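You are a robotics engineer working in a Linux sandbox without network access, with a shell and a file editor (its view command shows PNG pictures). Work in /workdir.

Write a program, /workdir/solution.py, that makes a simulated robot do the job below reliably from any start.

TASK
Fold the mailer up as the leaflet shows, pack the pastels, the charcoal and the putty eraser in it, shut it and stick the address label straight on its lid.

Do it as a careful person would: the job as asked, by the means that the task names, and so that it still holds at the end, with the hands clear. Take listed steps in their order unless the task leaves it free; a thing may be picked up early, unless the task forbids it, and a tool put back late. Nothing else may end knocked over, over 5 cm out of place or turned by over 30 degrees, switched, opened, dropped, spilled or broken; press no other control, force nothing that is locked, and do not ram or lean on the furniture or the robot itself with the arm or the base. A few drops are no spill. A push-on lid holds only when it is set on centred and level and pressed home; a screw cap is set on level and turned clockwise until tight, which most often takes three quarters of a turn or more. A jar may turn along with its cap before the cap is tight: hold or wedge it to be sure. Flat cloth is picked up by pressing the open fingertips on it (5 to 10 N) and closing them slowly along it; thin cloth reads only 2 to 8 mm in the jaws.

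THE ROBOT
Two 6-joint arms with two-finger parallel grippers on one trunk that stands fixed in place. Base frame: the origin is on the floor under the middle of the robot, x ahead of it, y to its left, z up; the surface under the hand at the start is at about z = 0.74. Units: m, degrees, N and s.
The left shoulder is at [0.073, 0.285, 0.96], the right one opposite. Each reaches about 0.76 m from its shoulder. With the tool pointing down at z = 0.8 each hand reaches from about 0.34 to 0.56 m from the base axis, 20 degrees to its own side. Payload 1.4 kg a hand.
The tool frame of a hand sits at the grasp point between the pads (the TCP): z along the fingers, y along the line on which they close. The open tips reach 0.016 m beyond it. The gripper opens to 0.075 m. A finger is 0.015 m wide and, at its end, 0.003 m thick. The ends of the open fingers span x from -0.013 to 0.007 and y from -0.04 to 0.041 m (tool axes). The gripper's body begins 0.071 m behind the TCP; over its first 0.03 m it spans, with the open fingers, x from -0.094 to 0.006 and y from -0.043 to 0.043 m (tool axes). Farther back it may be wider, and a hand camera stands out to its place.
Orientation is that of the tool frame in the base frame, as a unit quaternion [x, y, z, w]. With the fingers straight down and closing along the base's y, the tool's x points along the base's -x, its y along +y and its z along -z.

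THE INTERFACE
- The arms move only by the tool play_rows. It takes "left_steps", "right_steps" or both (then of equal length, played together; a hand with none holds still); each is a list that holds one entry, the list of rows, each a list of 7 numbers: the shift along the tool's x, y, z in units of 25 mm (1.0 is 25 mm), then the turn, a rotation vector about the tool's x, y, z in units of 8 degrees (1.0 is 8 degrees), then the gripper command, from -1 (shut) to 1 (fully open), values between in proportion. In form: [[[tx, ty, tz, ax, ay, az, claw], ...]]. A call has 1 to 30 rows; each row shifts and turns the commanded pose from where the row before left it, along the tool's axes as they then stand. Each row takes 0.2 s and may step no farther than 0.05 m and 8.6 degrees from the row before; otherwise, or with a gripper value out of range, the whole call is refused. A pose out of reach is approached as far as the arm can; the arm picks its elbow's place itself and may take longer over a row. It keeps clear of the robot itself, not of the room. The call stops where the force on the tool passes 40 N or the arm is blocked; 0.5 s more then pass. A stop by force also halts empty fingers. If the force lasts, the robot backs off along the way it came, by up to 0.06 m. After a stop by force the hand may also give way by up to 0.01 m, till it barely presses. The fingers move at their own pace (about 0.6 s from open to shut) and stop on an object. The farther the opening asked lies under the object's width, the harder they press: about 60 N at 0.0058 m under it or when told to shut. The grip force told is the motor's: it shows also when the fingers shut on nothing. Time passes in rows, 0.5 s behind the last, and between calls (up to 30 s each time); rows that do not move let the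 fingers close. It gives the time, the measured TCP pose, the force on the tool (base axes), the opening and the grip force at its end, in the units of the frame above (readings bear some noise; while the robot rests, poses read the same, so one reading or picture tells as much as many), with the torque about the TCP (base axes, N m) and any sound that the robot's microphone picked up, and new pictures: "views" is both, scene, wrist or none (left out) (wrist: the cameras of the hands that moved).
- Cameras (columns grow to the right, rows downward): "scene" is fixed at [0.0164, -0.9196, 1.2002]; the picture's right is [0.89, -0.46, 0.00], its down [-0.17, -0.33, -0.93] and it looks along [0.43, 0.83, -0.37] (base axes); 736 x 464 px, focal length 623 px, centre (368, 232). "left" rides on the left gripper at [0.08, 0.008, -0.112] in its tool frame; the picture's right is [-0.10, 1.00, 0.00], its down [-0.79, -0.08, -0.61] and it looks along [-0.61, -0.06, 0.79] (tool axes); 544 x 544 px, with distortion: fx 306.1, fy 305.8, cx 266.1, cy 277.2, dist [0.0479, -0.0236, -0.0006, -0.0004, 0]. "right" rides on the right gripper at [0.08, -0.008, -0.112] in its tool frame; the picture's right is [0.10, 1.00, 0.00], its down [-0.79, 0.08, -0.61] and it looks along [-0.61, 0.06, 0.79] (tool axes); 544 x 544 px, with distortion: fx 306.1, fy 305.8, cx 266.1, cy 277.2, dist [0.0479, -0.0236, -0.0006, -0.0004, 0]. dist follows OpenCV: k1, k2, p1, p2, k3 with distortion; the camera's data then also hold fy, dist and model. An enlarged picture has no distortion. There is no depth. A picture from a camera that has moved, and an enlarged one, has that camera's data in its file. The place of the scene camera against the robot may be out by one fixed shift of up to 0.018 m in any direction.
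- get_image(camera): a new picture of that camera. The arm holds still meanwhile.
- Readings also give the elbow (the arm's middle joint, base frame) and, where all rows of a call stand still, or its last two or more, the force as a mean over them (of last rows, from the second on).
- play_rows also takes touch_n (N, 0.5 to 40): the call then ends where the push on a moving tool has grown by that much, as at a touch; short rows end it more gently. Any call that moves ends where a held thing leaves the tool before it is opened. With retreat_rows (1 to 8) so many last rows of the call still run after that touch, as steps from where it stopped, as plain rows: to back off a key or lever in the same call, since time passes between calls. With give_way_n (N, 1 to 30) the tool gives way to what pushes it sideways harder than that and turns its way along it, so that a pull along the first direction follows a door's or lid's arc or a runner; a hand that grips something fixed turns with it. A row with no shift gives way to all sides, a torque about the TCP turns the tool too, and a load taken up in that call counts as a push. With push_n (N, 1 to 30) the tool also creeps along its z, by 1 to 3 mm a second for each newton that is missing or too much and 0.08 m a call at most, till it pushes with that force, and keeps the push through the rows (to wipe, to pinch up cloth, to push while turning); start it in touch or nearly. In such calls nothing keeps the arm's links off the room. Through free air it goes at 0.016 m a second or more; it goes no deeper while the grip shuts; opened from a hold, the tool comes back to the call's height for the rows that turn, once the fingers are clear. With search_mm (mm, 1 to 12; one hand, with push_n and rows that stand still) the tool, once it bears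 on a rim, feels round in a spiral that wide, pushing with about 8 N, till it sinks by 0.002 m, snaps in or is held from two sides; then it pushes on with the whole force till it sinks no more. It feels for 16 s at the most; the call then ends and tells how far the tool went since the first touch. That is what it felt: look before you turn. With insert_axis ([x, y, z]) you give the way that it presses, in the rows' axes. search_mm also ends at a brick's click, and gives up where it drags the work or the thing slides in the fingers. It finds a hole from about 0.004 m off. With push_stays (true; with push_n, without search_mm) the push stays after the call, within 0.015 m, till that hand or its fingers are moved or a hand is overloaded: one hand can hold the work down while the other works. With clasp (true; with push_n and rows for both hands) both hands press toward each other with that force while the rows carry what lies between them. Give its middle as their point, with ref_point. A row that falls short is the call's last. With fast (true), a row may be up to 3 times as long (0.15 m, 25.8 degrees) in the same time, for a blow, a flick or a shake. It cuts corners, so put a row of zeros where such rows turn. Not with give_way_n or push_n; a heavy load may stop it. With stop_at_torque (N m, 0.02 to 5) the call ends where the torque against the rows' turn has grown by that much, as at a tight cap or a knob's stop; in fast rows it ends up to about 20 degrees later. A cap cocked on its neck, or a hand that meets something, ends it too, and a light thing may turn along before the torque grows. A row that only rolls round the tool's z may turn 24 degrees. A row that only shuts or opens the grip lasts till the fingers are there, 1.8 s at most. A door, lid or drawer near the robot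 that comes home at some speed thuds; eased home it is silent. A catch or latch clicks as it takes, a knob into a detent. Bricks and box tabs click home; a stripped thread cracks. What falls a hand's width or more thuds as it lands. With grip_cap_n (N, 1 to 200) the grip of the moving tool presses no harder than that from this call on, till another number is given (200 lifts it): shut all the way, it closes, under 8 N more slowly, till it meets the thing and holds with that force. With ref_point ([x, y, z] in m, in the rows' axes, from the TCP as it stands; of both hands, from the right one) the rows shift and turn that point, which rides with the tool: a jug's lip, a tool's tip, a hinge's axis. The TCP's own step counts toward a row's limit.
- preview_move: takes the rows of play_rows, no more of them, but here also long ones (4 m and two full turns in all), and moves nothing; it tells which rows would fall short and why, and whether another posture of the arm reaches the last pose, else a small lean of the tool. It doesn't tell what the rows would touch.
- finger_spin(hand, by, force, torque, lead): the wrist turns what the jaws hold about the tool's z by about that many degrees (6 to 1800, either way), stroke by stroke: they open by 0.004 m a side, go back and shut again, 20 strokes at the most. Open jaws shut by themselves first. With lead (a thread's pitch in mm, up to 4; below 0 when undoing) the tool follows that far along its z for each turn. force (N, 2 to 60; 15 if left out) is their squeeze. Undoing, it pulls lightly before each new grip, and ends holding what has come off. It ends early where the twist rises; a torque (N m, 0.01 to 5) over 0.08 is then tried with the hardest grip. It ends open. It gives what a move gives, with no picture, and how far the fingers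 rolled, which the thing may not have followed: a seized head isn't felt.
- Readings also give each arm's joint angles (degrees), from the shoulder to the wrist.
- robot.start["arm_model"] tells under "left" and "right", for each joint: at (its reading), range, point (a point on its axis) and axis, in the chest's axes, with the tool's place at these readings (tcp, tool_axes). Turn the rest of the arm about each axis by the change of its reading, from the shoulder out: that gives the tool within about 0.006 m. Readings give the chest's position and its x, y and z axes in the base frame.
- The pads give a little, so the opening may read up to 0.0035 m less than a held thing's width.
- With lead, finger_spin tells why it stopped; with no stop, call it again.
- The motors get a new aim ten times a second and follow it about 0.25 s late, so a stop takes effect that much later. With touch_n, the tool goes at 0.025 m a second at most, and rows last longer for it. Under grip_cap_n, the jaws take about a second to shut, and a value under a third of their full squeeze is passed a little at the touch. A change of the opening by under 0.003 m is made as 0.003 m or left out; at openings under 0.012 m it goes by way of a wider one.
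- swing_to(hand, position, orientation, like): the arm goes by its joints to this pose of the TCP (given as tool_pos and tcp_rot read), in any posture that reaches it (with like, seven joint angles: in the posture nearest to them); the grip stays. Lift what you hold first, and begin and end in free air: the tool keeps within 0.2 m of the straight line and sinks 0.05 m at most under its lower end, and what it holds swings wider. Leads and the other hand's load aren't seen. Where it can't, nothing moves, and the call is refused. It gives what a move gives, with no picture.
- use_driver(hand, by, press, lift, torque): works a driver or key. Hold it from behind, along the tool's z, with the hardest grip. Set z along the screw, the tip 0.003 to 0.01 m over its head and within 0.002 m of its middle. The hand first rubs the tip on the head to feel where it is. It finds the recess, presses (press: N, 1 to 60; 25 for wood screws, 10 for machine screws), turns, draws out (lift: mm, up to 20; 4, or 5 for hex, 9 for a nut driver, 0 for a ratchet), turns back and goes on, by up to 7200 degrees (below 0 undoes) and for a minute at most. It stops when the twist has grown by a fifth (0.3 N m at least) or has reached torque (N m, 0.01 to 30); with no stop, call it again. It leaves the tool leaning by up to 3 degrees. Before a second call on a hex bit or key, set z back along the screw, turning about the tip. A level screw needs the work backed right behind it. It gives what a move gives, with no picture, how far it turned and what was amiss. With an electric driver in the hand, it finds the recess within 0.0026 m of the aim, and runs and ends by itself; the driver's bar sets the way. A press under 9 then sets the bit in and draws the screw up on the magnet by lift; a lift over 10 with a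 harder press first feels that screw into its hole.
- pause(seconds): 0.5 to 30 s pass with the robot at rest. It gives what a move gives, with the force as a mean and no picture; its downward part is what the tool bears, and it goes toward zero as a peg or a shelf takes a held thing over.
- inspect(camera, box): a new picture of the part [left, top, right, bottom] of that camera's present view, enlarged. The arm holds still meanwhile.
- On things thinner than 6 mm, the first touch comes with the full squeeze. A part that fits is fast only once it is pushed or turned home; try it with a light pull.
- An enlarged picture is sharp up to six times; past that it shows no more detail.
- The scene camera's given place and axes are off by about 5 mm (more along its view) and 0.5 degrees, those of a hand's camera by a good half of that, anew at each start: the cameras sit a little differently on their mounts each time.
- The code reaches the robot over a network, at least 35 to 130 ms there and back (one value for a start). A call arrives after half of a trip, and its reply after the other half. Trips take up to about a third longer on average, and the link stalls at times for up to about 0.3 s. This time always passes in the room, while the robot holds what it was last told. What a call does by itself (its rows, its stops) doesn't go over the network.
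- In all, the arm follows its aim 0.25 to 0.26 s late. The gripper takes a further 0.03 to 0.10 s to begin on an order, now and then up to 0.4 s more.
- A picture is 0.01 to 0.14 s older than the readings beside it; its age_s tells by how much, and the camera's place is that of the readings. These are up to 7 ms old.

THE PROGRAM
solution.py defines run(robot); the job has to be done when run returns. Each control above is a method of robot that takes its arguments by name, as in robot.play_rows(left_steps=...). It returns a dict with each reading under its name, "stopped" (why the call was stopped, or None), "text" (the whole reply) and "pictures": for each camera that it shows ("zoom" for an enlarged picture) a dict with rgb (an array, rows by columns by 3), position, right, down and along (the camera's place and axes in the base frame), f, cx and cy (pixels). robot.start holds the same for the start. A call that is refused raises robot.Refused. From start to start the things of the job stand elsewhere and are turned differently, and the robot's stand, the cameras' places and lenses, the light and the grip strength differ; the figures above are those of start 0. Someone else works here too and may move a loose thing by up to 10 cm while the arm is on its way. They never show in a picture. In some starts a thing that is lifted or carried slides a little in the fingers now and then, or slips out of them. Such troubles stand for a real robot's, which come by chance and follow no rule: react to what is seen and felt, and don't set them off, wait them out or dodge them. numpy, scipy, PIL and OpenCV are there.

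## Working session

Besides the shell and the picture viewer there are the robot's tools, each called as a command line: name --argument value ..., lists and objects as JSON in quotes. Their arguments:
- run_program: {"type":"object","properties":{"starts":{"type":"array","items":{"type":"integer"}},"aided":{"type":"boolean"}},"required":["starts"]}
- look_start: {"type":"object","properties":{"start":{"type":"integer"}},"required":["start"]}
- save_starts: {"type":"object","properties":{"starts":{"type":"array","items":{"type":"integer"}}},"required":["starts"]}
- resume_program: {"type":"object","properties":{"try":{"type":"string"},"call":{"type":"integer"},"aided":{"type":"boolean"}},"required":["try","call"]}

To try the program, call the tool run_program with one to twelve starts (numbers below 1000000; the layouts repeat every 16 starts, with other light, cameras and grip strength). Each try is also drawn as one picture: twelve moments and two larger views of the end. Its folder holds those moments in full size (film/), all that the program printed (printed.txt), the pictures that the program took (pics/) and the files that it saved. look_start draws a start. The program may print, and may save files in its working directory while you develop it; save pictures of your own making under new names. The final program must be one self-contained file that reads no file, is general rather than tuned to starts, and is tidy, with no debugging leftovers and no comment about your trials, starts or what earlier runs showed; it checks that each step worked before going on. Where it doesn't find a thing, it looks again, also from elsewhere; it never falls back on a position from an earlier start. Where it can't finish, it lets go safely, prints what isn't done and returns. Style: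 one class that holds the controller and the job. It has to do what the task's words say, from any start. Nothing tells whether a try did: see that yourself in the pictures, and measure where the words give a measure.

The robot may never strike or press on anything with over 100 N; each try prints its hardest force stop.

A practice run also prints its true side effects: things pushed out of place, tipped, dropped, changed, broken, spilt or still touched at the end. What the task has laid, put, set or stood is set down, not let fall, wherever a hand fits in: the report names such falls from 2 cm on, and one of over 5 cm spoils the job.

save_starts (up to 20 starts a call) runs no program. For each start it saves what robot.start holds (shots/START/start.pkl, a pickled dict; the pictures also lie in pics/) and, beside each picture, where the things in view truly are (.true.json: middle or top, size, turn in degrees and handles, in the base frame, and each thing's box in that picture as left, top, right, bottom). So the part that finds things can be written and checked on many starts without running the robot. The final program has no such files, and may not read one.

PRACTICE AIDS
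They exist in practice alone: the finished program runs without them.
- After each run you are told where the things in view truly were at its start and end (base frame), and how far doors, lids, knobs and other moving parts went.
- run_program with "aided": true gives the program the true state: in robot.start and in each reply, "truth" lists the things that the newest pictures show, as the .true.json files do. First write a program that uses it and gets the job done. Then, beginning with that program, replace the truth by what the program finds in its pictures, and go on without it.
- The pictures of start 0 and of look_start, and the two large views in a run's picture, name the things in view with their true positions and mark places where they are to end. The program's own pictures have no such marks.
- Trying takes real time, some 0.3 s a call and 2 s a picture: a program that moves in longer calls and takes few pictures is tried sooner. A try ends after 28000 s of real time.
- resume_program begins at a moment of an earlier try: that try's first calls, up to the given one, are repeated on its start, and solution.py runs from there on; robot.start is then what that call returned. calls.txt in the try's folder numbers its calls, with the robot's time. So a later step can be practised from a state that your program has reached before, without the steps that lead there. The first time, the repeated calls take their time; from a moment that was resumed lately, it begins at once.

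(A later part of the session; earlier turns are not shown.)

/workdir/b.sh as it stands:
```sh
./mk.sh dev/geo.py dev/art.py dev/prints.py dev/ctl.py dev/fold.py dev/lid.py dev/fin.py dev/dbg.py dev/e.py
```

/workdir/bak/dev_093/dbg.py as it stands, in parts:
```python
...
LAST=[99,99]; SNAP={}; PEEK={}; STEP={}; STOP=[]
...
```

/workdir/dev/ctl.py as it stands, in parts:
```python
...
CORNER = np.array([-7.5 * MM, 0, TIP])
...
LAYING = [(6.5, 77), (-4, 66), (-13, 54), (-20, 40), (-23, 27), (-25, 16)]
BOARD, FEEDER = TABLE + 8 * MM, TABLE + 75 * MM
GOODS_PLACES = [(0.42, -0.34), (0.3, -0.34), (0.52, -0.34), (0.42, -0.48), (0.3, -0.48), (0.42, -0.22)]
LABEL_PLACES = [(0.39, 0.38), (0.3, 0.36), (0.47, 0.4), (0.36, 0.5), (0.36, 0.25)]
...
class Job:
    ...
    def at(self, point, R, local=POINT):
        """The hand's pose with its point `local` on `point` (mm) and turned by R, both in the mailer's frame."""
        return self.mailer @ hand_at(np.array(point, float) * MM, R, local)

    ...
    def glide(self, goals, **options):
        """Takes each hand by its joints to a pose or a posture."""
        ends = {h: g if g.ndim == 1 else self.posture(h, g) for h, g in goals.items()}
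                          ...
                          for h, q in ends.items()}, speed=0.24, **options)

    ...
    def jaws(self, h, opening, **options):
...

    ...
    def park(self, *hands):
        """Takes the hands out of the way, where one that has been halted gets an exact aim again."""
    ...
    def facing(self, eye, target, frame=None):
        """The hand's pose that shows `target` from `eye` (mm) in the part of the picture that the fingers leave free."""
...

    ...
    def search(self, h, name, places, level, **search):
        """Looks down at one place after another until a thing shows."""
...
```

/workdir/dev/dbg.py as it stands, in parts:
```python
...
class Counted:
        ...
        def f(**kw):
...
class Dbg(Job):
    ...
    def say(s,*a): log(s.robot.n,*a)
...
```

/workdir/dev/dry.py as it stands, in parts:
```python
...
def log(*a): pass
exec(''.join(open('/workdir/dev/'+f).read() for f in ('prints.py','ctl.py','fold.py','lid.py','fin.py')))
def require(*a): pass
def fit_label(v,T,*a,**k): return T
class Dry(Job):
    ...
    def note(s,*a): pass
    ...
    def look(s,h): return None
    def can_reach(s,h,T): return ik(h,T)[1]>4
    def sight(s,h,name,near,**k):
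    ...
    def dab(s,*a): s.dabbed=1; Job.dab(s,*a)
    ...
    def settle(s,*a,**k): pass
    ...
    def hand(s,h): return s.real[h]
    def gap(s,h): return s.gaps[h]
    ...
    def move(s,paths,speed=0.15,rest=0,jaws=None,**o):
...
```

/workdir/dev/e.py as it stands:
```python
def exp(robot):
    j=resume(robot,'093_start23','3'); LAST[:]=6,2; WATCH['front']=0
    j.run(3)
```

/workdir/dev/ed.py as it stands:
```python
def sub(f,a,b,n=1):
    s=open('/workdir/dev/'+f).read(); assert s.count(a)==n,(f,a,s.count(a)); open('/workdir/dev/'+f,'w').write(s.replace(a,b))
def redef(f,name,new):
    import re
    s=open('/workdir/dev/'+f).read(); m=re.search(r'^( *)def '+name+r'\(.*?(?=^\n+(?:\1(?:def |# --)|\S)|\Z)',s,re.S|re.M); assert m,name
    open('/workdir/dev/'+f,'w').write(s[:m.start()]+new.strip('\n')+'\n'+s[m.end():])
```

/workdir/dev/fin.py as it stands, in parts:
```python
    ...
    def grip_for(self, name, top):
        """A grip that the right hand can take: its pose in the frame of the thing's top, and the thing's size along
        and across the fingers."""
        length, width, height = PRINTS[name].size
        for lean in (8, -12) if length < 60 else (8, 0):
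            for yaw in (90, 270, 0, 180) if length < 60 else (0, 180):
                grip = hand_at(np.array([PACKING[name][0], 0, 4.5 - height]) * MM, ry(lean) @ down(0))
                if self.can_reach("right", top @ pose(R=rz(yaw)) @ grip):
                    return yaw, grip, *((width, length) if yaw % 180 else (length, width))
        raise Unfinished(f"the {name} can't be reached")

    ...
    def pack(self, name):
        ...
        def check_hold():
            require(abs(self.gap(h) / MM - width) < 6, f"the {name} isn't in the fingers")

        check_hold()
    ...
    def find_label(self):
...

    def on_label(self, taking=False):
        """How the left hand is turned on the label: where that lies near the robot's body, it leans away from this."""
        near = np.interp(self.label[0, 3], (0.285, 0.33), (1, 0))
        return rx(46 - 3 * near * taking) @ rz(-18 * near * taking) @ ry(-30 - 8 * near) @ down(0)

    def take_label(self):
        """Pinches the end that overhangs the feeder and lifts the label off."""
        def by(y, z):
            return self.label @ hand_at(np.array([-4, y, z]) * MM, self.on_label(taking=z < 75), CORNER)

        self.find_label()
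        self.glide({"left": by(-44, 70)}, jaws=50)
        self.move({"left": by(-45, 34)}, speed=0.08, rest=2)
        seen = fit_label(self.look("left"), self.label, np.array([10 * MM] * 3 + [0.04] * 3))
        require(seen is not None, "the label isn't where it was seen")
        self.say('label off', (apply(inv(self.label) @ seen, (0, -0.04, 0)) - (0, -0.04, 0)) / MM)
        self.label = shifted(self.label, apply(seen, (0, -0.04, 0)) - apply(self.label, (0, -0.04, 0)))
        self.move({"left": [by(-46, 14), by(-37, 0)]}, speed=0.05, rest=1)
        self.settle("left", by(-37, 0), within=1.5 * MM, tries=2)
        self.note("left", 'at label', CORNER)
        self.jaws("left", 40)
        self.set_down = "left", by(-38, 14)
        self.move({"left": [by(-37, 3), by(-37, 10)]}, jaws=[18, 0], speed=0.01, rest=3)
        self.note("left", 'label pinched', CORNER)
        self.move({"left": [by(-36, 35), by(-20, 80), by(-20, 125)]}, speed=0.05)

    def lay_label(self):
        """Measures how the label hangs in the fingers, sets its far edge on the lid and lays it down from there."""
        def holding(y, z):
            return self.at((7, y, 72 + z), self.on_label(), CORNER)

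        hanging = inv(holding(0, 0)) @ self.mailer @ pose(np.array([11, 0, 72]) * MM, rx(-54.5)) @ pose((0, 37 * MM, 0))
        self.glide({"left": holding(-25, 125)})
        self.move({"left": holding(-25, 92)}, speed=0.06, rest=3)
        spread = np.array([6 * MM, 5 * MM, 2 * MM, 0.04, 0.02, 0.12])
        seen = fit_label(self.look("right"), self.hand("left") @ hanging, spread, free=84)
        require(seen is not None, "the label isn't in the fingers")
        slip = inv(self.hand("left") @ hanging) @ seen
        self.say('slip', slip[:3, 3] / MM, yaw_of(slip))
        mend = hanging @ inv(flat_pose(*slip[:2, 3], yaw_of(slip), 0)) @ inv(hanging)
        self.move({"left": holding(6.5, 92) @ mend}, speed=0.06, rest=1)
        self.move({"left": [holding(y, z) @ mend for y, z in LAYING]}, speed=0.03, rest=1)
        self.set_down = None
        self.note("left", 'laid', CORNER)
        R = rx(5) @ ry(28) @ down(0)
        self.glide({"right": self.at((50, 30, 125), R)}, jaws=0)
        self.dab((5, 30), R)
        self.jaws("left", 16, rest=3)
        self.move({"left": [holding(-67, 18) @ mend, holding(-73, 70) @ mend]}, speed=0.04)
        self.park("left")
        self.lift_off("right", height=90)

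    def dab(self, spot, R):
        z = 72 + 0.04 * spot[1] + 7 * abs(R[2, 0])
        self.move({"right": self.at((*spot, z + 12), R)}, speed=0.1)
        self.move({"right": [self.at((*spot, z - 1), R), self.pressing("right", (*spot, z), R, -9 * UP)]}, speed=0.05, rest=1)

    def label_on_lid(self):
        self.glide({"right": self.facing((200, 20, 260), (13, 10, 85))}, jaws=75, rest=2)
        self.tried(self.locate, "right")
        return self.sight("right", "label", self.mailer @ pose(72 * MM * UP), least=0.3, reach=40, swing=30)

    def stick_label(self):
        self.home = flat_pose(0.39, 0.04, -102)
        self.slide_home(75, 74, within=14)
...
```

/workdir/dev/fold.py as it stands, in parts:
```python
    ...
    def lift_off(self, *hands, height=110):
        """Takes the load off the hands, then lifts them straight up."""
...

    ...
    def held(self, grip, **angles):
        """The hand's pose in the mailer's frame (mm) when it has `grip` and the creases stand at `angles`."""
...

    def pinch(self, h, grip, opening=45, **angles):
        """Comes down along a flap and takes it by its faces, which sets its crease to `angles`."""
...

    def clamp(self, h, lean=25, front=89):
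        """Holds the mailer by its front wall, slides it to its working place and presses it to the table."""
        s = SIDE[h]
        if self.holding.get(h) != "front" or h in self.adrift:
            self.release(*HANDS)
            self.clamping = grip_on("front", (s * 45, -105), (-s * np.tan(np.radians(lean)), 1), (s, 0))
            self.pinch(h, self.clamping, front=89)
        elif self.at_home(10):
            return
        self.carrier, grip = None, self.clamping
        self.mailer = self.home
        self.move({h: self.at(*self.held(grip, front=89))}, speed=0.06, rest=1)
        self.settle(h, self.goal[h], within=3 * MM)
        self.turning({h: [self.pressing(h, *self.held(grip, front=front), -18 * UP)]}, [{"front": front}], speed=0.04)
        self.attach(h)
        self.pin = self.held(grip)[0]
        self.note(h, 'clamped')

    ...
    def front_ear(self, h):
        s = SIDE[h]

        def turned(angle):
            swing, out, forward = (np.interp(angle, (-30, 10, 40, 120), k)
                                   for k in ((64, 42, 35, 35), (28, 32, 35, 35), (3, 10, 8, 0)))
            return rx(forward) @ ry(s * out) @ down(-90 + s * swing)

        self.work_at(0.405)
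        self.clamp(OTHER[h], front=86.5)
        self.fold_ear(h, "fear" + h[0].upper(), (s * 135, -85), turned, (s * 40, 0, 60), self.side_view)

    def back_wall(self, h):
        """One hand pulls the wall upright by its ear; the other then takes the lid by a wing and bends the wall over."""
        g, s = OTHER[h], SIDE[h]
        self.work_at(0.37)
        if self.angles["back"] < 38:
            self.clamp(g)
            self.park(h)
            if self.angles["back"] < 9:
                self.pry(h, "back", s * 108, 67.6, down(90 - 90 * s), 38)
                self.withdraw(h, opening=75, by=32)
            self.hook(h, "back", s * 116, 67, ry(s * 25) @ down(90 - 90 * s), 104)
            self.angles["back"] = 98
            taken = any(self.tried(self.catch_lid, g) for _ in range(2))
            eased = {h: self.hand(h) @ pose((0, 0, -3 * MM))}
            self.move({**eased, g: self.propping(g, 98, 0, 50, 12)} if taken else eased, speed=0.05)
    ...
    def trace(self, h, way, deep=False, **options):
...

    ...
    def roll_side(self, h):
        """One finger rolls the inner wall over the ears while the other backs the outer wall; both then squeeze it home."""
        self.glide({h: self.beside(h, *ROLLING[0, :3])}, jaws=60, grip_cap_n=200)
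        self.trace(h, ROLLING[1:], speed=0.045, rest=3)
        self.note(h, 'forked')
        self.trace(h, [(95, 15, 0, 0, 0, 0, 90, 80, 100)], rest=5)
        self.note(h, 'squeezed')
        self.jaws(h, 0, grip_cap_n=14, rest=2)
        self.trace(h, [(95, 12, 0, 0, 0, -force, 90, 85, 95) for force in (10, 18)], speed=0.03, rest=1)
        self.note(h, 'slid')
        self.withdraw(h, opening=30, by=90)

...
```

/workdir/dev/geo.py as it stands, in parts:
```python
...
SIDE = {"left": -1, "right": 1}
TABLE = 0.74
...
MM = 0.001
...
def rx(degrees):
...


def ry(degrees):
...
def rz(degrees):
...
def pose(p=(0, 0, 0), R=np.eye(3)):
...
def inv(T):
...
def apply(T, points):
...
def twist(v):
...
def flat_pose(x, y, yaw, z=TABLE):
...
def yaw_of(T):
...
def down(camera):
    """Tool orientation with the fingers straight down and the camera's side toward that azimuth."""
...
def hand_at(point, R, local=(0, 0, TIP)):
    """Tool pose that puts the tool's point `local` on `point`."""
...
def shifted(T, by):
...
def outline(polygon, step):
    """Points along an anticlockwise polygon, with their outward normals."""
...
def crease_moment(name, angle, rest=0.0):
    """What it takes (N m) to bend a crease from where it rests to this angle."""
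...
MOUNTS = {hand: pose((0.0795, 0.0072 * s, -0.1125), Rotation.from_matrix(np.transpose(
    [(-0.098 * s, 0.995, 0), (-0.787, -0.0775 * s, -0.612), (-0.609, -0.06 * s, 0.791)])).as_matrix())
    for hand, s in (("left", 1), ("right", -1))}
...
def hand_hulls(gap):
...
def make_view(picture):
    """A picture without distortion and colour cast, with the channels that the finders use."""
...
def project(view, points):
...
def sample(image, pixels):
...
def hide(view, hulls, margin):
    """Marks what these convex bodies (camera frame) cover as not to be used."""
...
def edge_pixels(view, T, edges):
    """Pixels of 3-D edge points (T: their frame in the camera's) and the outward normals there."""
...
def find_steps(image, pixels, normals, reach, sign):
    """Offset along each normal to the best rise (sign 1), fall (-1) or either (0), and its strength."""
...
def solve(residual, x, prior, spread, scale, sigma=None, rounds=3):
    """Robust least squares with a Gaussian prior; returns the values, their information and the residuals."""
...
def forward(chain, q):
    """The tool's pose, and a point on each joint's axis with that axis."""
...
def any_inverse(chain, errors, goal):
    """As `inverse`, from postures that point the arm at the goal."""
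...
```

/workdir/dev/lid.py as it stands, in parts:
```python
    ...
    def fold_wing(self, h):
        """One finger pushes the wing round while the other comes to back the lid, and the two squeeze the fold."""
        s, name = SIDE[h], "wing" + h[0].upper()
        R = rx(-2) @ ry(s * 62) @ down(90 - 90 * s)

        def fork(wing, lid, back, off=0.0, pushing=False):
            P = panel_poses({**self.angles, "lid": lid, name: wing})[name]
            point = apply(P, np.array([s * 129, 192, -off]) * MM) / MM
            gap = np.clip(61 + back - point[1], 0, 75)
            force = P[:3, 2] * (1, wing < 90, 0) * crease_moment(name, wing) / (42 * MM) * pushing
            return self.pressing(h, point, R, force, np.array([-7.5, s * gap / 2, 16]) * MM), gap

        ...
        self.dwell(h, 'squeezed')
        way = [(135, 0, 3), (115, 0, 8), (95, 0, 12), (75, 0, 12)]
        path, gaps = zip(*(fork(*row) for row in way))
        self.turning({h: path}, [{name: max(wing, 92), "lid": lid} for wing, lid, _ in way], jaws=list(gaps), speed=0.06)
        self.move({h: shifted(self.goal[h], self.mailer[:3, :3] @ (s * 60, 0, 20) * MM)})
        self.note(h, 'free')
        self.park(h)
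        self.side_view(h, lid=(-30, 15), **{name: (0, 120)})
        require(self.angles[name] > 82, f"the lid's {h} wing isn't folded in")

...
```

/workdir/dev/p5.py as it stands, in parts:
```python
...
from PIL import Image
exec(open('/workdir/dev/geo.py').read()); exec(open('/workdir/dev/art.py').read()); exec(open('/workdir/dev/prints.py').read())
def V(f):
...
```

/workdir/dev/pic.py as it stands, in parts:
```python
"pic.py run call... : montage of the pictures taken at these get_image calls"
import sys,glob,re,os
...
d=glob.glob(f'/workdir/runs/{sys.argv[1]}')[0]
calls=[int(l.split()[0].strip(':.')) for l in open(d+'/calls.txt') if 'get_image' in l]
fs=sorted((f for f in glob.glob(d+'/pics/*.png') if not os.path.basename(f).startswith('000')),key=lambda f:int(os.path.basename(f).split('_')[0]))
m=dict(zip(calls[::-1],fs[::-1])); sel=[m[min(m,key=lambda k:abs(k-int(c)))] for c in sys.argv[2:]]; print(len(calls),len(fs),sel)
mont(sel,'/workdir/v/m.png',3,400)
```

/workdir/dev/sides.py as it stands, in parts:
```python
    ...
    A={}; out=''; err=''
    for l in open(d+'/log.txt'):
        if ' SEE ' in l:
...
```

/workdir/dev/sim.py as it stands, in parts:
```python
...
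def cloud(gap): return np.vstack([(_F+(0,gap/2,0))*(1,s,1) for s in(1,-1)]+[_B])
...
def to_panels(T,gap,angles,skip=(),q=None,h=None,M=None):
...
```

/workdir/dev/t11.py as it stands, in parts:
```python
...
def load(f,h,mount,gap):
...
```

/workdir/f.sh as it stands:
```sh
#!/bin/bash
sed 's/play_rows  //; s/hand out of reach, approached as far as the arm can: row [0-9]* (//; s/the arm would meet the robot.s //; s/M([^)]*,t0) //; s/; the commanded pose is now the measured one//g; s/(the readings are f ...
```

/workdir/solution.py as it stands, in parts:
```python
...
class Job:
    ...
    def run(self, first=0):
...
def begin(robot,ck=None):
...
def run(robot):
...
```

```bash
cd /workdir && cat > dev/t14.py <<'E'
exec(open('/workdir/dev/dry.py').read())
import pickle,itertools
M=pickle.load(open('/workdir/dev/bodym.pkl','rb'))
def feat(T,G,pt,box):
    x,y,z,s=pt; loc=np.c_[np.full(len(G),x*MM),y*MM+s*G/2,np.full(len(G),z*MM),np.ones(len(G))]; P=np.einsum('nij,nj->ni',T,loc); fr,top,ym=box
    return np.sqrt(np.maximum(P[:,0]-fr,0)**2+np.maximum(P[:,2]-top,0)**2+np.maximum(P[:,1]-ym,0)**2)
d=pickle.load(open('/workdir/runs/085_start9/ck_1.pkl','rb'))[1]
ang=pickle.load(open('/workdir/runs/093_start9/ck_16.pkl','rb'))[1]['angles']
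print(M)
for px,p,r in ((-4,46,-30),(-4,43,-38),(-4,40,-38),(6,40,-38),(6,40,-42),(6,40,-46),(6,36,-46),(12,36,-46),(6,32,-46),(6,32,-38),(12,36,-52)):
    out=[]
    for y in (.33,.38):
      for a in (0,-8):
        m=[]
        for yy,z,g in ((-35,70,50),(-42,34,50),(-44,14,50),(-37,0,50),(-37,10,0)):
            H=flat_pose(.283,y,-90,FEEDER)@hand_at(np.array([px,yy,z])*MM,rx(p)@rz(a)@ry(r)@down(0),CORNER)
            q,mg=any_inverse(d['chain']['left'],d['errors']['left'],H); Tr=forward(d['chain']['left'],q)[0]
            m.append(min(1000*(feat(Tr[None],np.array([g*MM]),pt,b)[0]-t) for pt,b,t in M))
        out.append(' '.join('%3.0f'%k for k in m))
    H=flat_pose(0,0,-90,FEEDER)@hand_at(np.array([px,-37,0])*MM,rx(p)@ry(r)@down(0),CORNER); c=apply(H,cloud(.05))-(0,0,TABLE)
    fe=1000*(np.abs(c-(0.026,0,0))-(0.06,0.06,0.075)).max(1).min()
    lay=[1000*min(v for k,v in to_panels(hand_at(np.array([11+px,yy,72+z])*MM,rx(pl)@ry(r)@down(0),CORNER),g,ang).items()) for pl in (46,40) for yy,z,g in ((-25,16,.003),(-45,17,.016))]
    print(px,p,r,' |'.join(out),'q%.0f feeder %.0f low %.0f'%(mg,fe,c[:,2].min()*1000),np.round(lay))
E
python3 dev/t14.py
```

```text
[((0, 20, -100, 0), (0.15, 0.9, 9), np.float64(0.018455888945906468)), ((0, 0, -40, 1), (0.1, 0.825, 0.36), np.float64(0.09236559196119683)), ((-50, 0, -70, 1), (0.15, 0.825, 9), np.float64(0.047592564942893045)), ((80, 0, -120, 0), (0.1, 2, 0.32), np.float64(0.03754436027705566))]
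-4 46 -30  -1 -11 -18 -11 -11 | -1  -9 -12  -6  -5 | 25 -11 -18 -11 -11 | 30  -4 -13  -6  -6 q35 feeder 19 low 56 [14. 11. 14. 11.]
-4 43 -38  14  -6 -10  -3  -3 | 15   4  -2   4   5 | 26  -6 -10  -3  -3 | 36   3  -2   4   5 q40 feeder 18 low 56 [10. 11. 13. 11.]
-4 40 -38  19  -1  -6   0   1 | 21   9   1   7   8 | 32  -1  -6   0   1 | 41   8   1   8   8 q40 feeder 17 low 58 [10. 11. 13. 11.]
6 40 -38  15  -1  -6   0   1 | 17   9   1   7   8 | 32  -1  -6   0   1 | 41   8   1   8   8 q41 feeder 17 low 58 [10. 11. 13. 11.]
6 40 -42  20  -0  -4   3   3 | 23  10   4   8  12 | 30  -0  -3   3   3 | 40  10   5  12  12 q37 feeder 17 low 52 [2. 6. 6. 8.]
6 40 -46  27   2  -1   4   6 | 30  12   5   9  15 | 28   2  -0   6   7 | 39  12   9  15  16 q32 feeder 17 low 45 [-3. -1. -1.  0.]
6 36 -46  34   7   2   6  11 | 38  17   8  11  20 | 34   7   4   9  11 | 45  18  13  20  20 q32 feeder 15 low 48 [-3. -1. -1.  0.]
12 36 -46  31   7   2   6  11 | 35  17   8  11  20 | 34   7   4   9  11 | 45  18  13  20  20 q33 feeder 15 low 48 [-6. -1. -1.  0.]
6 32 -46  40  12   5   9  15 | 46  20  10  14  25 | 40  12   5  10  15 | 51  24  18  22  25 q31 feeder 14 low 50 [-3. -1. -1.  0.]
6 32 -38  32  13   3   5  10 | 34  20   9  12  19 | 45  12   3   5  10 | 54  22  12  17  19 q39 feeder 14 low 61 [10. 11. 13. 11.]
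12 36 -52  32  11   3   8  15 | 42  18   9  13  26 | 32  11   8  15  15 | 45  22  19  25  26 q26 feeder 12 low 37 [-11.  -8.  -9.  -8.]
```

```bash
cd /workdir && cat > /tmp/p1.py <<'E'
exec(open('dev/ed.py').read())
redef('prints.py','fit_label','''
def fit_label(view, guesses, spread, free=114):
    """The label's pose near one of the guesses, if the pale rim of its `free` length (mm) shows there."""
    p, n = outline(np.array([(-38, -57), (38, -57), (38, 57), (-38, 57)]) * MM, 3 * MM)
    p, n = (np.c_[k, np.zeros(len(k))][p[:, 1] > (56.9 - free) * MM] for k in (p, n))
    red, most, best = np.log(view.colour[..., 0] + 12), 25, None
    for guess in guesses:
        T0, x = inv(view.T) @ guess, np.zeros(6)
        for reach in (22, 14, 8, 4, 2):
            pixels, normals = edge_pixels(view, T0 @ twist(x), (p, np.cross((0, 0, 1), n), n))
            offset, strength = find_steps(red, pixels, normals, reach, -1)
            goal = pixels + offset[:, None] * normals
            beyond = np.max([sample(red, goal + k * normals) for k in (3, 5, 7, 9)], 0)
            use = (strength > 0.2) & (beyond < sample(red, goal - 2 * normals) - 0.15) & (sample(view.valid, goal) > 0.5)
            if use.sum() < 20:
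                break
            x, _, r = solve(lambda x: ((project(view, apply(T0 @ twist(x), p[use])) - goal[use]) * normals[use]).sum(1),
                            x, np.zeros(6), spread, reach * 0.5)
        else:
            if (np.abs(r) < 1.5).sum() > most:
                most, best = (np.abs(r) < 1.5).sum() + 2, guess @ twist(x)
    return best
''')
E
python3 /tmp/p1.py; cat > dev/t11.py <<'E'
__name__='x'
exec(open('/workdir/dev/dry.py').read().split('def require(*a)')[0])
exec(open('/workdir/dev/prints.py').read().replace("            if (np.abs(r) < 1.5).sum() > most","            CNT.append(int((np.abs(r) < 1.5).sum()))\n            if (np.abs(r) < 1.5).sum() > most"))
import json,glob,pickle
def load(f,h,mount,gap):
    p=json.load(open(f[:-4]+'.json')); p['rgb']=cv2.imread(f)[...,::-1]; v=make_view(p)
    hide(v,[apply(inv(mount),k) for k in hand_hulls(gap)],6); return v
ims=[]
def draw(v,Ts):
    im=np.clip(v.colour[...,::-1],0,255).astype('u1').copy()
    for T,c in Ts:
        if T is not None: cv2.polylines(im,[project(v,apply(inv(v.T)@T,np.array([(-38,-57,0),(38,-57,0),(38,57,0),(-38,57,0)])*MM)).astype('i4')],True,c,1)
    ims.append(im[70:310,170:410])
for r in sorted(glob.glob('/workdir/runs/093_*')):
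    m=re.search(r"(\d+) (slip|TROUBLE the label isn't in) (.*)",open(r+'/log.txt').read())
    if not m: continue
    n=int(m[1]); ck=min(glob.glob(r+'/ck_c*.pkl'),key=lambda k:abs(int(re.search(r'_c(\d+)',k)[1])-n))
    d=pickle.load(open(ck,'rb'))[1]; j=Job.__new__(Job); j.__dict__.update(d)
    cam=j.facing((200,20,260),(13,10,85))@j.mount['right']
    calls=[int(l.split()[0].strip(':.')) for l in open(r+'/calls.txt') if 'get_image' in l]
    fs=sorted(f for f in glob.glob(r+'/pics/*.png') if '/000' not in f)
    v=load(fs[calls.index(n)],'right',j.mount['right'],.075); v.T=cam
    H=j.mailer@pose(np.array([11,-25,72+92])*MM,rx(-54.5)); sp=np.array([6*MM,5*MM,2*MM,0.04,0.02,0.12]); mid=pose((0,37*MM,0))
    G=[H@pose(R=rz(a))@mid for a in (0,-12,12,-24,24)]; CNT=[]
    b=fit_label(v,G,sp,free=84); e=inv(H)@b@inv(mid) if b is not None else np.eye(4); c=CNT; CNT=[]
    print(r[-11:],c,np.round(e[:3,3]*1000,1),round(yaw_of(e),1), 'empty:',fit_label(SimpleNamespace(**{**load(fs[calls.index(n)-3],'right',j.mount['right'],.075).__dict__,'T':cam}),G,sp,free=84) is not None,CNT); draw(v,[(H@mid,(0,0,255)),(b,(0,255,0))])
ims+=[ims[0]*0]*10
cv2.imwrite('/workdir/v/m.png',np.vstack([np.hstack(ims[:5]),np.hstack(ims[5:10])]))
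E
python3 dev/t11.py
```

```text
/093_start1 [63, 63, 63, 61, 64] [ 4.5 -2.9 -0.5] 1.3 empty: False []
093_start15 [54, 54] [-3.6 -1.2  0.2] 25.5 empty: False []
093_start19 [66, 64, 65, 63, 18] [ 5.3 -5.3 -2. ] 0.1 empty: False []
093_start29 [70, 69, 70, 68, 70] [-3.  -2.5  0.4] 1.2 empty: False []
093_start30 [64, 64, 65, 31, 65] [-0.5 -2.7  2.3] 3.7 empty: False []
/093_start4 [66, 66, 67, 65, 66] [ 2.8 -3.6 -0.2] 2.5 empty: False []
/093_start5 [62, 63, 62, 61, 63] [-4.4 -6.  -1.2] -1.7 empty: False []
/093_start8 [66, 66, 67, 65, 67] [ 1.  -4.5  0.5] 1.7 empty: False []
/093_start9 [69, 69, 69, 48, 70] [ 0.7 -0.2  1.8] 5.3 empty: False []
```

View /workdir/v/m.png

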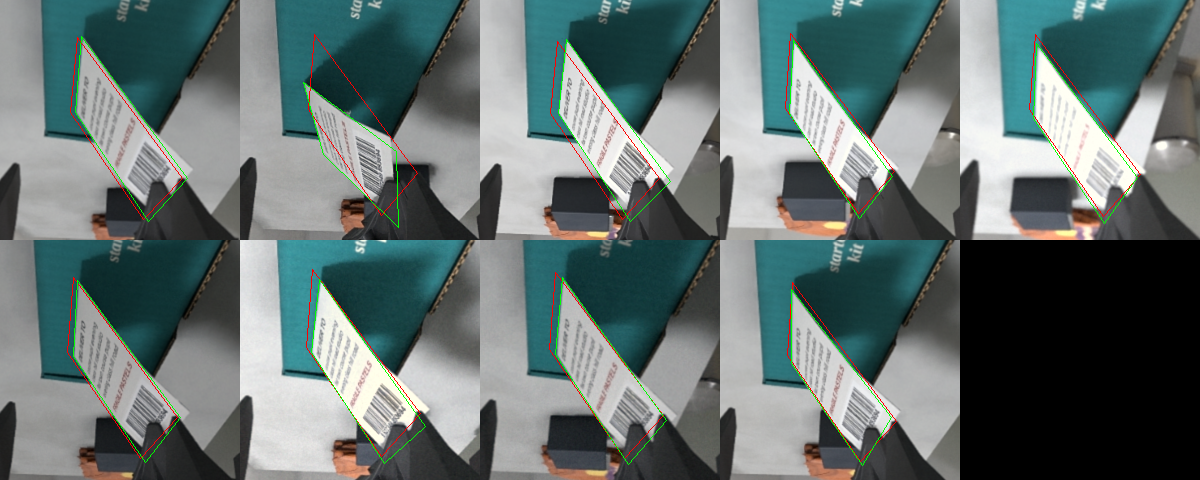

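```bash
cd /workdir && python3 dev/sides.py 093 | cut -c1-200; awk '/===== 13/,/===== 14/' runs/093_start10/log.txt | ./f.sh 170 | head -30; grep -h "SEE.*wing[RL]=" runs/093_*/log.txt | grep -o "wing[RL]=[0-9()]*" | tr '\n' ' '
```

```text
  1L e-2 f84 b91 | fo 81,18 g32 89/85/74 | sq 92,17 g8 90/68/112 | sl 92,11 g9 90/74/106 | CLICK pr 94,69 g0 90/86/94 |
  1R e 0 f87 b91 | fo 82,21 g32 90/99/57 | sq 93,20 g9 90/72/108 | CLICK sl 94,11 g9 90/80/100 | pr 97,68 g0 90/90/90 |
 10L e-1 f86 b88 | fo 80,18 g31 90/99/59 | sq 90,17 g8 90/71/109 | CLICK sl 92,11 g9 90/81/99 | pr 97,68 g0 90/88/92 |
 10R e 0 f87 b89 | fo 82,20 g31 90/99/58 | sq 93,19 g8 90/72/108 | CLICK sl 94,13 g9 90/80/100 | pr 97,68 g0 90/90/91 |
 12L e 3 f86 b90 | fo 80,17 g32 90/99/59 | sq 91,16 g9 90/72/108 | CLICK sl 92,10 g9 90/80/100 | pr 96,69 g0 90/87/93 |
 12R e 5 f87 b90 | fo 81,18 g32 90/99/58 | sq 92,17 g9 90/74/106 | CLICK sl 93,10 g9 90/80/100 | pr 97,67 g0 90/90/90 |
 15L e-1 f85 b88 | fo 80,19 g32 90/93/64 | sq 91,18 g9 90/72/108 | CLICK sl 92,12 g9 90/81/99 | pr 97,69 g0 90/85/94 |
 15R e 1 f87 b89 | fo 82,19 g32 90/99/58 | sq 92,17 g8 90/72/108 | CLICK sl 93,10 g9 90/81/99 | pr 97,67 g0 90/90/90 |
 19L e-5 f84 b90 | fo 82,18 g30 89/92/68 | sq 91,18 g8 90/68/112 | CLICK sl 92,12 g10 90/81/99 | pr 94,70 g0 90/87/93 |
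 19R e-5 f87 b90 | fo 83,20 g31 90/99/58 | sq 93,19 g8 90/70/110 | CLICK sl 95,11 g9 90/81/100 | pr 96,67 g0 90/90/90 |
 23R e 8 f83 b91 | fo 81,17 g32 89/79/80 | sq 92,16 g8 90/69/111 | sl 94,12 g8 90/69/111 | pr 96,69 g0 50/45/73 | pr 94,69 g0 50/45/74 |
 23R e 6 f84 b91 | fo 83,16 g32 89/66/94 | sq 94,14 g8 90/69/111 | sl 96,11 g9 90/69/110 | pr 94,69 g0 53/44/74 | pr 91,69 g0 53/42/77 |
 23R e 6 f85 b91 | fo 84,17 g31 90/64/95 | sq 95,16 g8 90/64/115 | sl 96,11 g9 90/69/111 | pr 93,68 g0 55/41/77 | pr 92,69 g0 52/40/78 |
 23R e 6 f85 b91 | fo 83,16 g30 89/64/97 | sq 94,15 g8 90/64/116 | sl 95,12 g9 90/68/112 | pr 94,69 g0 54/42/76 | pr 91,69 g0 52/40/79 |
 29L e-0 f86 b87 | fo 81,18 g30 90/99/60 | sq 92,16 g9 90/72/109 | CLICK sl 94,12 g9 90/81/99 | pr 96,70 g0 90/87/92 |
 29R e 1 f86 b89 | fo 82,19 g31 90/99/58 | sq 87,19 g20 90/80/88 | sl 91,15 g19 89/80/88 | pr 97,68 g0 47/61/58 | pr 96,69 g0 45/60/60 |
 29R e 1 f86 b89 | fo 83,20 g32 89/85/73 | sq 93,18 g8 90/71/109 | CLICK sl 96,14 g9 90/80/100 | pr 95,68 g0 90/89/91 |
 30L e-9 f85 b89 | fo 82,18 g32 90/97/61 | sq 92,17 g8 90/71/109 | CLICK sl 93,11 g9 90/81/100 | pr 96,69 g0 90/87/93 |
 30R e-6 f86 b89 | fo 83,18 g31 90/99/59 | sq 93,17 g8 90/70/110 | CLICK sl 94,9 g9 90/81/100 | pr 98,66 g0 90/90/90 |
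  4L e 2 f85 b88 | fo 80,18 g32 90/96/62 | sq 91,18 g8 90/70/110 | CLICK sl 92,12 g9 90/81/99 | pr 96,69 g0 90/88/92 |
  4R e 4 f87 b89 | fo 81,20 g32 90/99/57 | sq 93,19 g8 90/69/111 | CLICK sl 96,12 g9 90/81/100 | pr 98,67 g0 90/90/90 |
  5L e 3 f84 b90 | fo 81,18 g32 90/82/77 | sq 92,17 g8 90/68/112 | sl 92,12 g9 90/80/101 | CLICK pr 97,69 g0 90/84/95 |
  5R e 4 f87 b89 | fo 83,19 g32 90/99/58 | sq 94,18 g9 90/74/106 | sl 97,13 g9 90/74/106 | CLICK pr 98,68 g0 90/90/90 |
  8L e 1 f86 b89 | fo 83,16 g32 90/98/61 | sq 92,15 g8 90/74/106 | CLICK sl 92,10 g9 90/80/100 | pr 95,69 g0 90/89/91 |
  8R e 2 f87 b89 | fo 82,20 g31 90/99/58 | sq 93,18 g8 90/68/112 | CLICK sl 94,11 g9 90/81/100 | pr 97,68 g0 90/90/90 |
  9L e-0 f85 b91 | fo 82,17 g32 89/90/71 | sq 91,16 g8 90/68/112 | CLICK sl 92,10 g9 90/80/100 | pr 96,69 g0 90/89/92 |
  9R e 1 f87 b91 | fo 82,17 g30 90/99/60 | sq 94,16 g8 90/70/110 | CLICK sl 95,8 g9 90/81/100 | pr 98,67 g0 90/90/91 |
===== 13 fold the right wing call 422 t 1037.9 04:46:35
424 SEE r 0.89/237 mv -0.4,-0.0,0.0 err -2,-1,-1 lid=-15
428 squeezed r p 66.1,58.2,134.1 d -1,-1,0 F 2,-2,1 g23 lid=12 tuck=63 wingR=18
430 free r p 162.4,52.8,145.8 d -1,-4,2 F -1,-5,-0 g54 
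433 SEE r 0.77/278 mv 10.4,-3.3,-0.5 err -1,-1,0 lid=12(9) wingR=20
433 TROUBLE the lid's right wing isn't folded in ['fold_wing:1598', 'require:693']
436 SEE r 0.79/275 mv -0.7,-1.2,-0.0 err -2,-2,0 lid=12(9) wingR=20
441 clamped l p -62.3,-70.0,33.3 d -10,-5,-6 F 0,1,2 g2 lid=2
443 SEE r 0.87/255 mv -11.7,-6.9,1.3 err -0,2,0 lid=4(2)
447 squeezed r p 54.6,55.4,134.0 d -3,-5,0 F 1,-4,1 g23 lid=16 tuck=64 wingR=23
449 free r p 159.3,51.4,147.9 d 1,-5,-1 F -2,-5,1 g54 
452 SEE r 0.78/265 mv 0.8,-5.4,-0.6 err -2,-2,-0 lid=13(10) wingR=24
452 TROUBLE the lid's right wing isn't folded in ['fold_wing:1598', 'require:693']
455 SEE r 0.79/282 mv 0.1,0.1,0.1 err -2,-2,-0 lid=13(10) wingR=24
459 clamped l p -63.9,-70.7,32.7 d -9,-5,-6 F 2,-0,8 g2 lid=2
461 SEE r 0.87/249 mv -13.6,-8.3,1.5 err -2,1,1 lid=5(2)
465 squeezed r p 57.2,46.0,130.8 d -7,-2,3 F 6,-5,-1 g22 M(0.386,-0.005,0.742,-86.0,t1) lid=3 tuck=71 wingR=146
467 free r p 162.2,50.5,146.5 d 2,-4,1 F -2,-4,0 g54 wingR=87
470 SEE r 0.77/284 mv -1.7,-2.4,0.2 err -2,-3,-0 lid=6(4) wingR=89
===== 14 fold the left wing call 470 t 1204.8 04:53:26
wingR=87 wingL=88 wingR=85(88) wingR=85(89) wingR=20 wingR=20 wingR=24 wingR=24 wingR=89 wingL=88(86) wingR=90 wingL=89 wingR=90 wingL=88 wingR=86 wingR=90(85) wingL=88 wingR=85(88) wingR=85(89) wingR=89 wingR=91(88) wingL=89 wingR=89 wingL=88 wingR=86 wingR=82(85) wingL=90 wingR=86(89) wingR=87 wingL=88 wingR=90 wingR=92(89) wingR=91(87) wingL=88 wingR=94(87) wingR=94(88) wingR=94(89) 
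```

```bash
cd /workdir && grep -n -A48 "^def make_panels\|^def blank_panels\|^def panel(" dev/geo.py | head -90; grep -n -A8 "def crease_moment" dev/geo.py
```

```text
171:def crease_moment(name, angle, rest=0.0):
172-    """What it takes (N m) to bend a crease from where it rests to this angle."""
173-    give = angle - rest
174-    return PANELS[name].stiffness * np.sign(give) * min(abs(give), max(20, abs(angle) / 2))
175-
176-
177-def grip_on(panel, point, along, camera):
178-    """A pinch on a panel's faces: the fingertips' place (mm), their way and the camera's side, on the flat blank."""
179-    return SimpleNamespace(panel=panel, pose=pose((point[0] * MM, point[1] * MM, CARD / 2),
```

```bash
cd /workdir && sed -n 120,170p dev/geo.py; grep -h -B1 "squeezed.*wing" runs/093_*/log.txt | grep -o "lid=[-0-9]*$\|squeezed.*" | sed 's/M([^)]*)//' | cut -c1-100 | paste -s -d' ' | sed 's/ lid=\([-0-9]*\) squeezed/\n\1 /g' | cut -c1-110
```

```text
    def mirrored(half):
        return half + [(-x, y) for x, y in half[::-1]]

    ear = [(95, 61.5), (145.5, 61.5), (149.1, 65), (149.1, 111.6), (123.5, 125.6), (95, 127.3)]
    wing = [(87.1, 131.5), (97, 133.5), (107, 137.3), (117, 143.8), (127, 152.6), (137.8, 165.2),
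            (148.2, 180.2), (148.2, 215.7), (87.1, 237)]
    inner = [(176, -56), (244, -53.2), (244, -42), (245, -41), (245, -21), (244, -20)]
    parts = {
        "base": (None, (0, 0), (1, 0), mirrored([(98.3, -59), (98.3, 59)])),
        "front": ("base", (0, -59), (-1, 0),
                  mirrored([(0, -118), (8, -121.3), (11.2, -129.3), (95, -129.3), (95, -59)])[:-1]),
        "back": ("base", (0, 59), (1, 0), mirrored([(95, 59), (95, 129), (87.3, 129), (87.3, 130.1)])),
        "lid": ("back", (0, 130.1), (1, 0), mirrored([(87.3, 130.1), (87.3, 244.3)])),
        "tuck": ("lid", (0, 244.3), (1, 0),
                 mirrored([(82.2, 244.3), (82.1, 287), (79.6, 297.2), (73.2, 304.4), (66, 307.7), (58, 308.4)])),
    }
    for side, tag in ((1, "R"), (-1, "L")):
        for name, parent, x, shape in (
                ("fear", "front", 95, [(x, -y) for x, y in ear]),
                ("bear", "back", 95, ear),
                ("outer", "base", 98.3, [(98.3, -60.2), (169.3, -60.2), (169.3, 60.2), (98.3, 60.2)]),
                ("top", "outer" + tag, 169.3, [(169.3, -56.2), (176, -56), (176, 56), (169.3, 56.2)]),
                ("inner", "top" + tag, 176, inner + [(x, -y) for x, y in inner[::-1]]),
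                ("wing", "lid", 87.1, wing)):
            parts[name + tag] = (parent, (side * x, 0), (0, -side), [(side * u, v) for u, v in shape])
    panels = {}
    for name, (parent, pivot, axis, shape) in parts.items():
        shape = np.array(shape, float) * MM
        if cv2.contourArea(shape.astype("f4"), oriented=True) < 0:
            shape = shape[::-1]
        on_crease = shape[np.abs((shape - np.array(pivot) * MM) @ (axis[1], axis[0])) < MM / 10] @ axis
        panels[name] = SimpleNamespace(parent=parent, shape=shape, axis=np.array([*axis, 0.0]),
                                       stiffness=0.058 * np.ptp(on_crease) if parent else 0,
                                       pivot=np.array([pivot[0] * MM, pivot[1] * MM, CARD / 2]))
    return panels


PANELS = build_panels()
SLOTS = [np.array([(sx * x, sy * y) for x, y in ((89, 18.7), (93.6, 18.7), (93.6, 42.9), (89, 42.9))][::-sx * sy]) * MM
         for sx in (1, -1) for sy in (1, -1)]


def panel_poses(angles):
    poses = {"base": np.eye(4)}
    for name, panel in PANELS.items():
        if panel.parent:
            R = turn(panel.axis, angles.get(name, 0.0))
            poses[name] = poses[panel.parent] @ pose(panel.pivot - R @ panel.pivot, R)
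    return poses


squeezed r p 58.1,46.9,133.1 d -7,-2,1 F 5,-4,-1 g23  lid=0 tuck=64 wingR=146 squeezed l p -57.9,44.8,132.6 d 
-15  r p 66.1,58.2,134.1 d -1,-1,0 F 2,-2,1 g23  lid=12 tuck=63 wingR=18 squeezed r p 54.6,55.4,134.0 d -3,-5,
-14  r p 60.7,44.7,130.6 d -8,-3,4 F 8,-5,-1 g21  front=91 lid=2 tuck=67 wingR=148 squeezed l p -58.5,44.0,134
-17  r p 58.2,44.8,133.3 d -7,-2,1 F 6,-4,0 g23  lid=2 tuck=68 wingR=145 squeezed l p -58.5,47.3,129.5 d 6,-4,
```

```bash
cd /workdir && cat > /tmp/p2.py <<'E'
exec(open('dev/ed.py').read())
redef('ctl.py','can_reach','''
    def can_reach(self, h, first, *others):
        """Whether the hand can glide to the first pose and go on through the others."""
        ends, margins = zip(*(any_inverse(self.chain[h], self.errors[h], goal) for goal in (first, *others)))
        if min(margins) < 4:
            return False
        postures = [*np.linspace(self.aimed[h], ends[0], 9)[1:], *ends[1:]]
        rows = self.rows(h, postures, [self.opening[h]] * len(postures))
        return "short" not in self.robot.preview_move(**{h + "_steps": [rows]})["text"]
''')
sub('ctl.py','GOODS_PLACES = [(0.42, -0.34), (0.3, -0.34), (0.52, -0.34), (0.42, -0.48), (0.3, -0.48), (0.42, -0.22)]',
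 'GOODS_PLACES = [(0.4, -0.35), (0.26, -0.37), (0.5, -0.34), (0.33, -0.46), (0.44, -0.48), (0.3, -0.24), (0.42, -0.22)]')
sub('ctl.py','''BOARD, FEEDER = ''','''# The pitch and twist with which a hand can take the label, the best first; the later ones keep farther from the body.
LABEL_GRIPS = [(46, 0), (43, 0), (40, 0), (40, -5), (38, -8), (36, -12), (34, -18)]
PLATFORM_FRONT = 0.15
BOARD, FEEDER = ''')
sub('fin.py','''                if self.can_reach("right", top @ pose(R=rz(yaw)) @ grip):
''','''                goal = top @ pose(R=rz(yaw)) @ grip
                if (goal @ MOUNTS["right"])[0, 3] > PLATFORM_FRONT and self.can_reach("right", goal):
''')
sub('fin.py','''"""A grip that the right hand can take: its pose in the frame of the thing's top, and the thing's size along
        and across the fingers."""''','''"""A grip that the right hand can take with the thing in view: its turn and pose in the frame of the thing's top,
        and the thing's size along and across the fingers."""''')
sub('fin.py','''            require(abs(self.gap(h) / MM - width) < 6, f"the {name} isn't in the fingers")
''','''            if self.gap(h) < 10 * MM or self.dropped:
                self.set_down = None
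            require(self.set_down and abs(self.gap(h) / MM - width) < 6, f"the {name} isn't in the fingers")
'''.replace(" or self.dropped",""))
redef('fin.py','on_label','''
    def on_label(self, pitch=46, twist=0):
        """How the left hand is turned on the label: where that lies near the robot's body, it leans away from this."""
        return rx(pitch) @ rz(twist) @ ry(np.interp(self.label[0, 3], (0.315, 0.34), (-38, -30))) @ down(0)
''')
redef('fin.py','take_label','''
    def take_label(self):
        """Pinches the end that overhangs the feeder and lifts the label off."""
        def by(y, z, steeper=0):
            return self.label @ hand_at(np.array([-4, y, z]) * MM, self.on_label(pitch - steeper, twist), CORNER)

        way_in = (-36, 70, 6), (-43, 34, 6), (-45, 14, 6), (-37, 0), (-37, 10)
        self.find_label()
        self.jaws("left", 50, rest=1)
        for pitch, twist in LABEL_GRIPS:
            if self.can_reach("left", *(shifted(by(*row), (-5 * MM, 0, 0)) for row in way_in[:4])):
                break
        self.glide({"left": by(*way_in[0])})
        self.move({"left": by(*way_in[1])}, speed=0.08, rest=2)
        seen = fit_label(self.look("left"), [self.label], np.array([10 * MM] * 3 + [0.04] * 3))
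        require(seen is not None, "the label isn't where it was seen")
        self.say('label off', (apply(inv(self.label) @ seen, (0, -0.04, 0)) - (0, -0.04, 0)) / MM, pitch, twist)
        self.label = shifted(self.label, apply(seen, (0, -0.04, 0)) - apply(self.label, (0, -0.04, 0)))
        self.move({"left": [by(*row) for row in way_in[2:4]]}, speed=0.05, rest=1)
        self.settle("left", self.goal["left"], within=1.5 * MM, tries=2)
        self.note("left", 'at label', CORNER)
        self.jaws("left", 40)
        self.set_down = "left", by(-38, 14)
        self.move({"left": [by(-37, 3), by(-37, 10)]}, jaws=[18, 0], speed=0.01, rest=3)
        self.note("left", 'label pinched', CORNER)
        self.move({"left": [by(-34, 35), by(-20, 80), by(-10, 125)]}, speed=0.05)
'''.replace(", (-37, 0), (-37, 10)\n",", (-37, 0)\n").replace("way_in[:4]","way_in").replace("way_in[2:4]","way_in[2:]"))
redef('fin.py','lay_label','''
    def lay_label(self):
        """Measures how the label hangs in the fingers, sets its far edge on the lid and lays it down from there."""
        def holding(y, z):
            return self.at((7, y, 72 + z), self.on_label(), CORNER)

        pinched = inv(holding(0, 0)) @ self.mailer @ pose(np.array([11, 0, 72]) * MM, rx(-54.5))
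        hangs = [pinched @ pose(R=rz(angle)) @ pose((0, 37 * MM, 0)) for angle in (0, -12, 12, -24, 24)]
        spread = np.array([6 * MM, 5 * MM, 2 * MM, 0.04, 0.02, 0.12])
        self.glide({"left": holding(-25, 125)})
        for y in (-25, -10, -35):
            self.move({"left": holding(y, 92)}, speed=0.06, rest=3)
            seen = fit_label(self.look("right"), [self.hand("left") @ T for T in hangs], spread, free=84)
            if seen is not None:
                break
        require(seen is not None, "the label isn't in the fingers")
        slip = inv(self.hand("left") @ hangs[0]) @ seen
        self.say('slip', slip[:3, 3] / MM, yaw_of(slip))
        mend = hangs[0] @ inv(flat_pose(*slip[:2, 3], yaw_of(slip), 0)) @ inv(hangs[0])
        way = [holding(y, z) @ mend for y, z in LAYING]
        way = [T for T in way if self.over_lid(T)]
        self.move({"left": holding(6.5, 92) @ mend}, speed=0.06, rest=1)
        self.move({"left": way}, speed=0.03, rest=1)
        self.set_down = None
        self.note("left", 'laid', CORNER)
        R = rx(5) @ ry(28) @ down(0)
        self.glide({"right": self.at((50, 30, 125), R)}, jaws=0)
        self.dab((5, 30), R)
        self.jaws("left", 16, rest=3)
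        self.move({"left": [shifted(way[-1], self.mailer[:3, :3] @ k * MM) for k in ((0, -42, 2), (0, -48, 54))]}, speed=0.04)
        self.park("left")
        self.lift_off("right", height=90)

    def over_lid(self, T):
        """Whether a hand in this pose keeps clear of the shut mailer."""
        points = np.vstack([(hull[:, None] * u + hull * (1 - u)).reshape(-1, 3) for hull in hand_hulls(0.016) for u in (0.25, 0.5)])
        return not (np.abs(apply(inv(self.mailer) @ T, points)) < (0.098, 0.057, 0.069)).all(1).any()
''')
sub('lid.py','[s * 129, 192, -off]','[s * 134, 185, -off]')
sub('lid.py','crease_moment(name, wing) / (42 * MM)','crease_moment(name, wing) / (47 * MM)')
sub('lid.py','self.angles[name] > 82','self.angles[name] > 78')
sub('fold.py','''    def clamp(self, h, lean=25, front=89):
        """Holds the mailer by its front wall, slides it to its working place and presses it to the table."""
        s = SIDE[h]
''','''    def clamp(self, h, lean=25, front=89):
        """Holds the mailer by its front wall, slides it to its working place and presses it to the table."""
        s, upright = SIDE[h], 89 if self.locked else 92
''')
sub('fold.py','self.pinch(h, self.clamping, front=89)','self.pinch(h, self.clamping, front=upright)')
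sub('fold.py','self.held(grip, front=89))}','self.held(grip, front=upright))}')
sub('fold.py','front=86.5','front=87')
sub('fold.py','''            self.clamp(g)
''','''            self.clamp(g, front=92)
''')
sub('fold.py','''        self.trace(h, [(95, 12, 0, 0, 0, -force, 90, 85, 95) for force in (10, 18)], speed=0.03, rest=1)
        self.note(h, 'slid')
''','''        for forces in (10, 18), (22, 27):
            self.trace(h, [(95, 12, 0, 0, 0, -force, 90, 85, 95) for force in forces], speed=0.03, rest=1)
            self.note(h, 'slid')
            if self.clicks:
                break
''')
E
python3 /tmp/p2.py; sed -i 's/def can_reach(s,h,T): return ik(h,T)\[1\]>4/def can_reach(s,h,T,*a): return ik(h,T)[1]>4/; s/def fit_label(v,T,\*a,\*\*k): return T/def fit_label(v,T,*a,**k): return T[0]/' dev/dry.py; grep -n -A16 "^def hand_hulls" dev/geo.py; (CARD=8 python3 dev/t8.py 13 14 12 7 | grep -v "wing\|front" ; python3 dev/t8.py 9 16 12 7 10 14 1) 2>&1 | cut -c1-150
```

```text
217:def hand_hulls(gap):
218-    return [(hull + (0, gap / 2, 0)) * (1, s, 1) for hull in FINGER_HULLS for s in (1, -1)] + [PALM_HULL]
219-
220-
221-def finger_ribs():
222-    """Points along the edges of the shut fingers' lower half."""
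223-    ribs = [[(7, 2, 16), (7, 6, -13), (7, 16, -42)], [(-7.5, 2, 16), (-20, 5, -13), (-48, 12, -42)],
224-            [(-7.5, 0, 16), (-27, 0, -13), (-52, 0, -42)]]
225-    points = np.vstack([np.linspace(a, b, 20) for rib in ribs for a, b in zip(rib, rib[1:])])
226-    return np.vstack([points, points * (1, -1, 1)]) * MM - (0, 0, TIP)
227-
228-
229-RIBS = finger_ribs()
230-
231-
232-def finger_edges(gap):
233-    """Points on the fingers' outline as the hand's camera sees it, with tangents and outward directions."""
12 (0.253, 0.022, -95.526)
7 (0.454, -0.063, -57.168)
12 (0.253, 0.022, -95.526)
   body 39 pick:1156<pack r
   body 29 pick:1157<pack r
   body 34 pick:1161<pack r
   body 28 feel_down:1148<pick<pack r
   body 25 feel_down:1149<pick<pack r
   body 25 feel_down:1150<pick<pack r
   body 25 pick:1164<pack r
   body 38 jaws:302<pick<pack r
   hands 8 shut:1112 
   body 19 take_label:1241<stick_label l
   body 24 jaws:302<take_label<stick_label l
   body 29 take_label:1246<stick_label l
   feeder 5 take_label:1246<stick_label l
7 (0.454, -0.063, -57.168)
   margin 3 pick:1168<pack r[-19  66  28  85  82 -91]
   feeder 11 fold_wing:1030 l
   feeder 9 fold_wing:1034 l
   hands 8 shut:1112 
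   feeder 5 take_label:1246<stick_label l
10 (0.3, 0.011, -94.736)
   body 24 feel_down:1149<pick<pack r
   body 24 feel_down:1150<pick<pack r
   body 27 pick:1164<pack r
   body 27 jaws:302<pick<pack r
   hands 8 shut:1112 
   body 19 take_label:1241<stick_label l
   body 24 jaws:302<take_label<stick_label l
   body 29 take_label:1246<stick_label l
   feeder 5 take_label:1246<stick_label l
14 (0.439, 0.079, -70.661)
   hands 8 shut:1112 
   feeder 5 take_label:1246<stick_label l
1 (0.401, 0.117, -87.878)
   body 41 feel_down:1149<pick<pack r
   body 41 feel_down:1150<pick<pack r
   hands 8 shut:1112 
   feeder 5 take_label:1246<stick_label l
```

```bash
cd /workdir && python3 - <<'E'
exec(open('dev/ed.py').read())
sub('lid.py','ry(s * 62)','ry(s * 59)')
open('dev/e.py','w').write("def exp(robot):\n    LAST[:]=99,6; begin(robot).run()\n")
E
python3 dev/t8.py 13 14 7 2 1; ./b.sh && mkdir -p bak/dev_095 && cp dev/*.py bak/dev_095/; python3 -m pyflakes solution.py 2>/dev/null | head
```

```text
7 (0.454, -0.063, -57.168)
2 (0.336, -0.048, -61.728)
1 (0.401, 0.117, -87.878)
built
```

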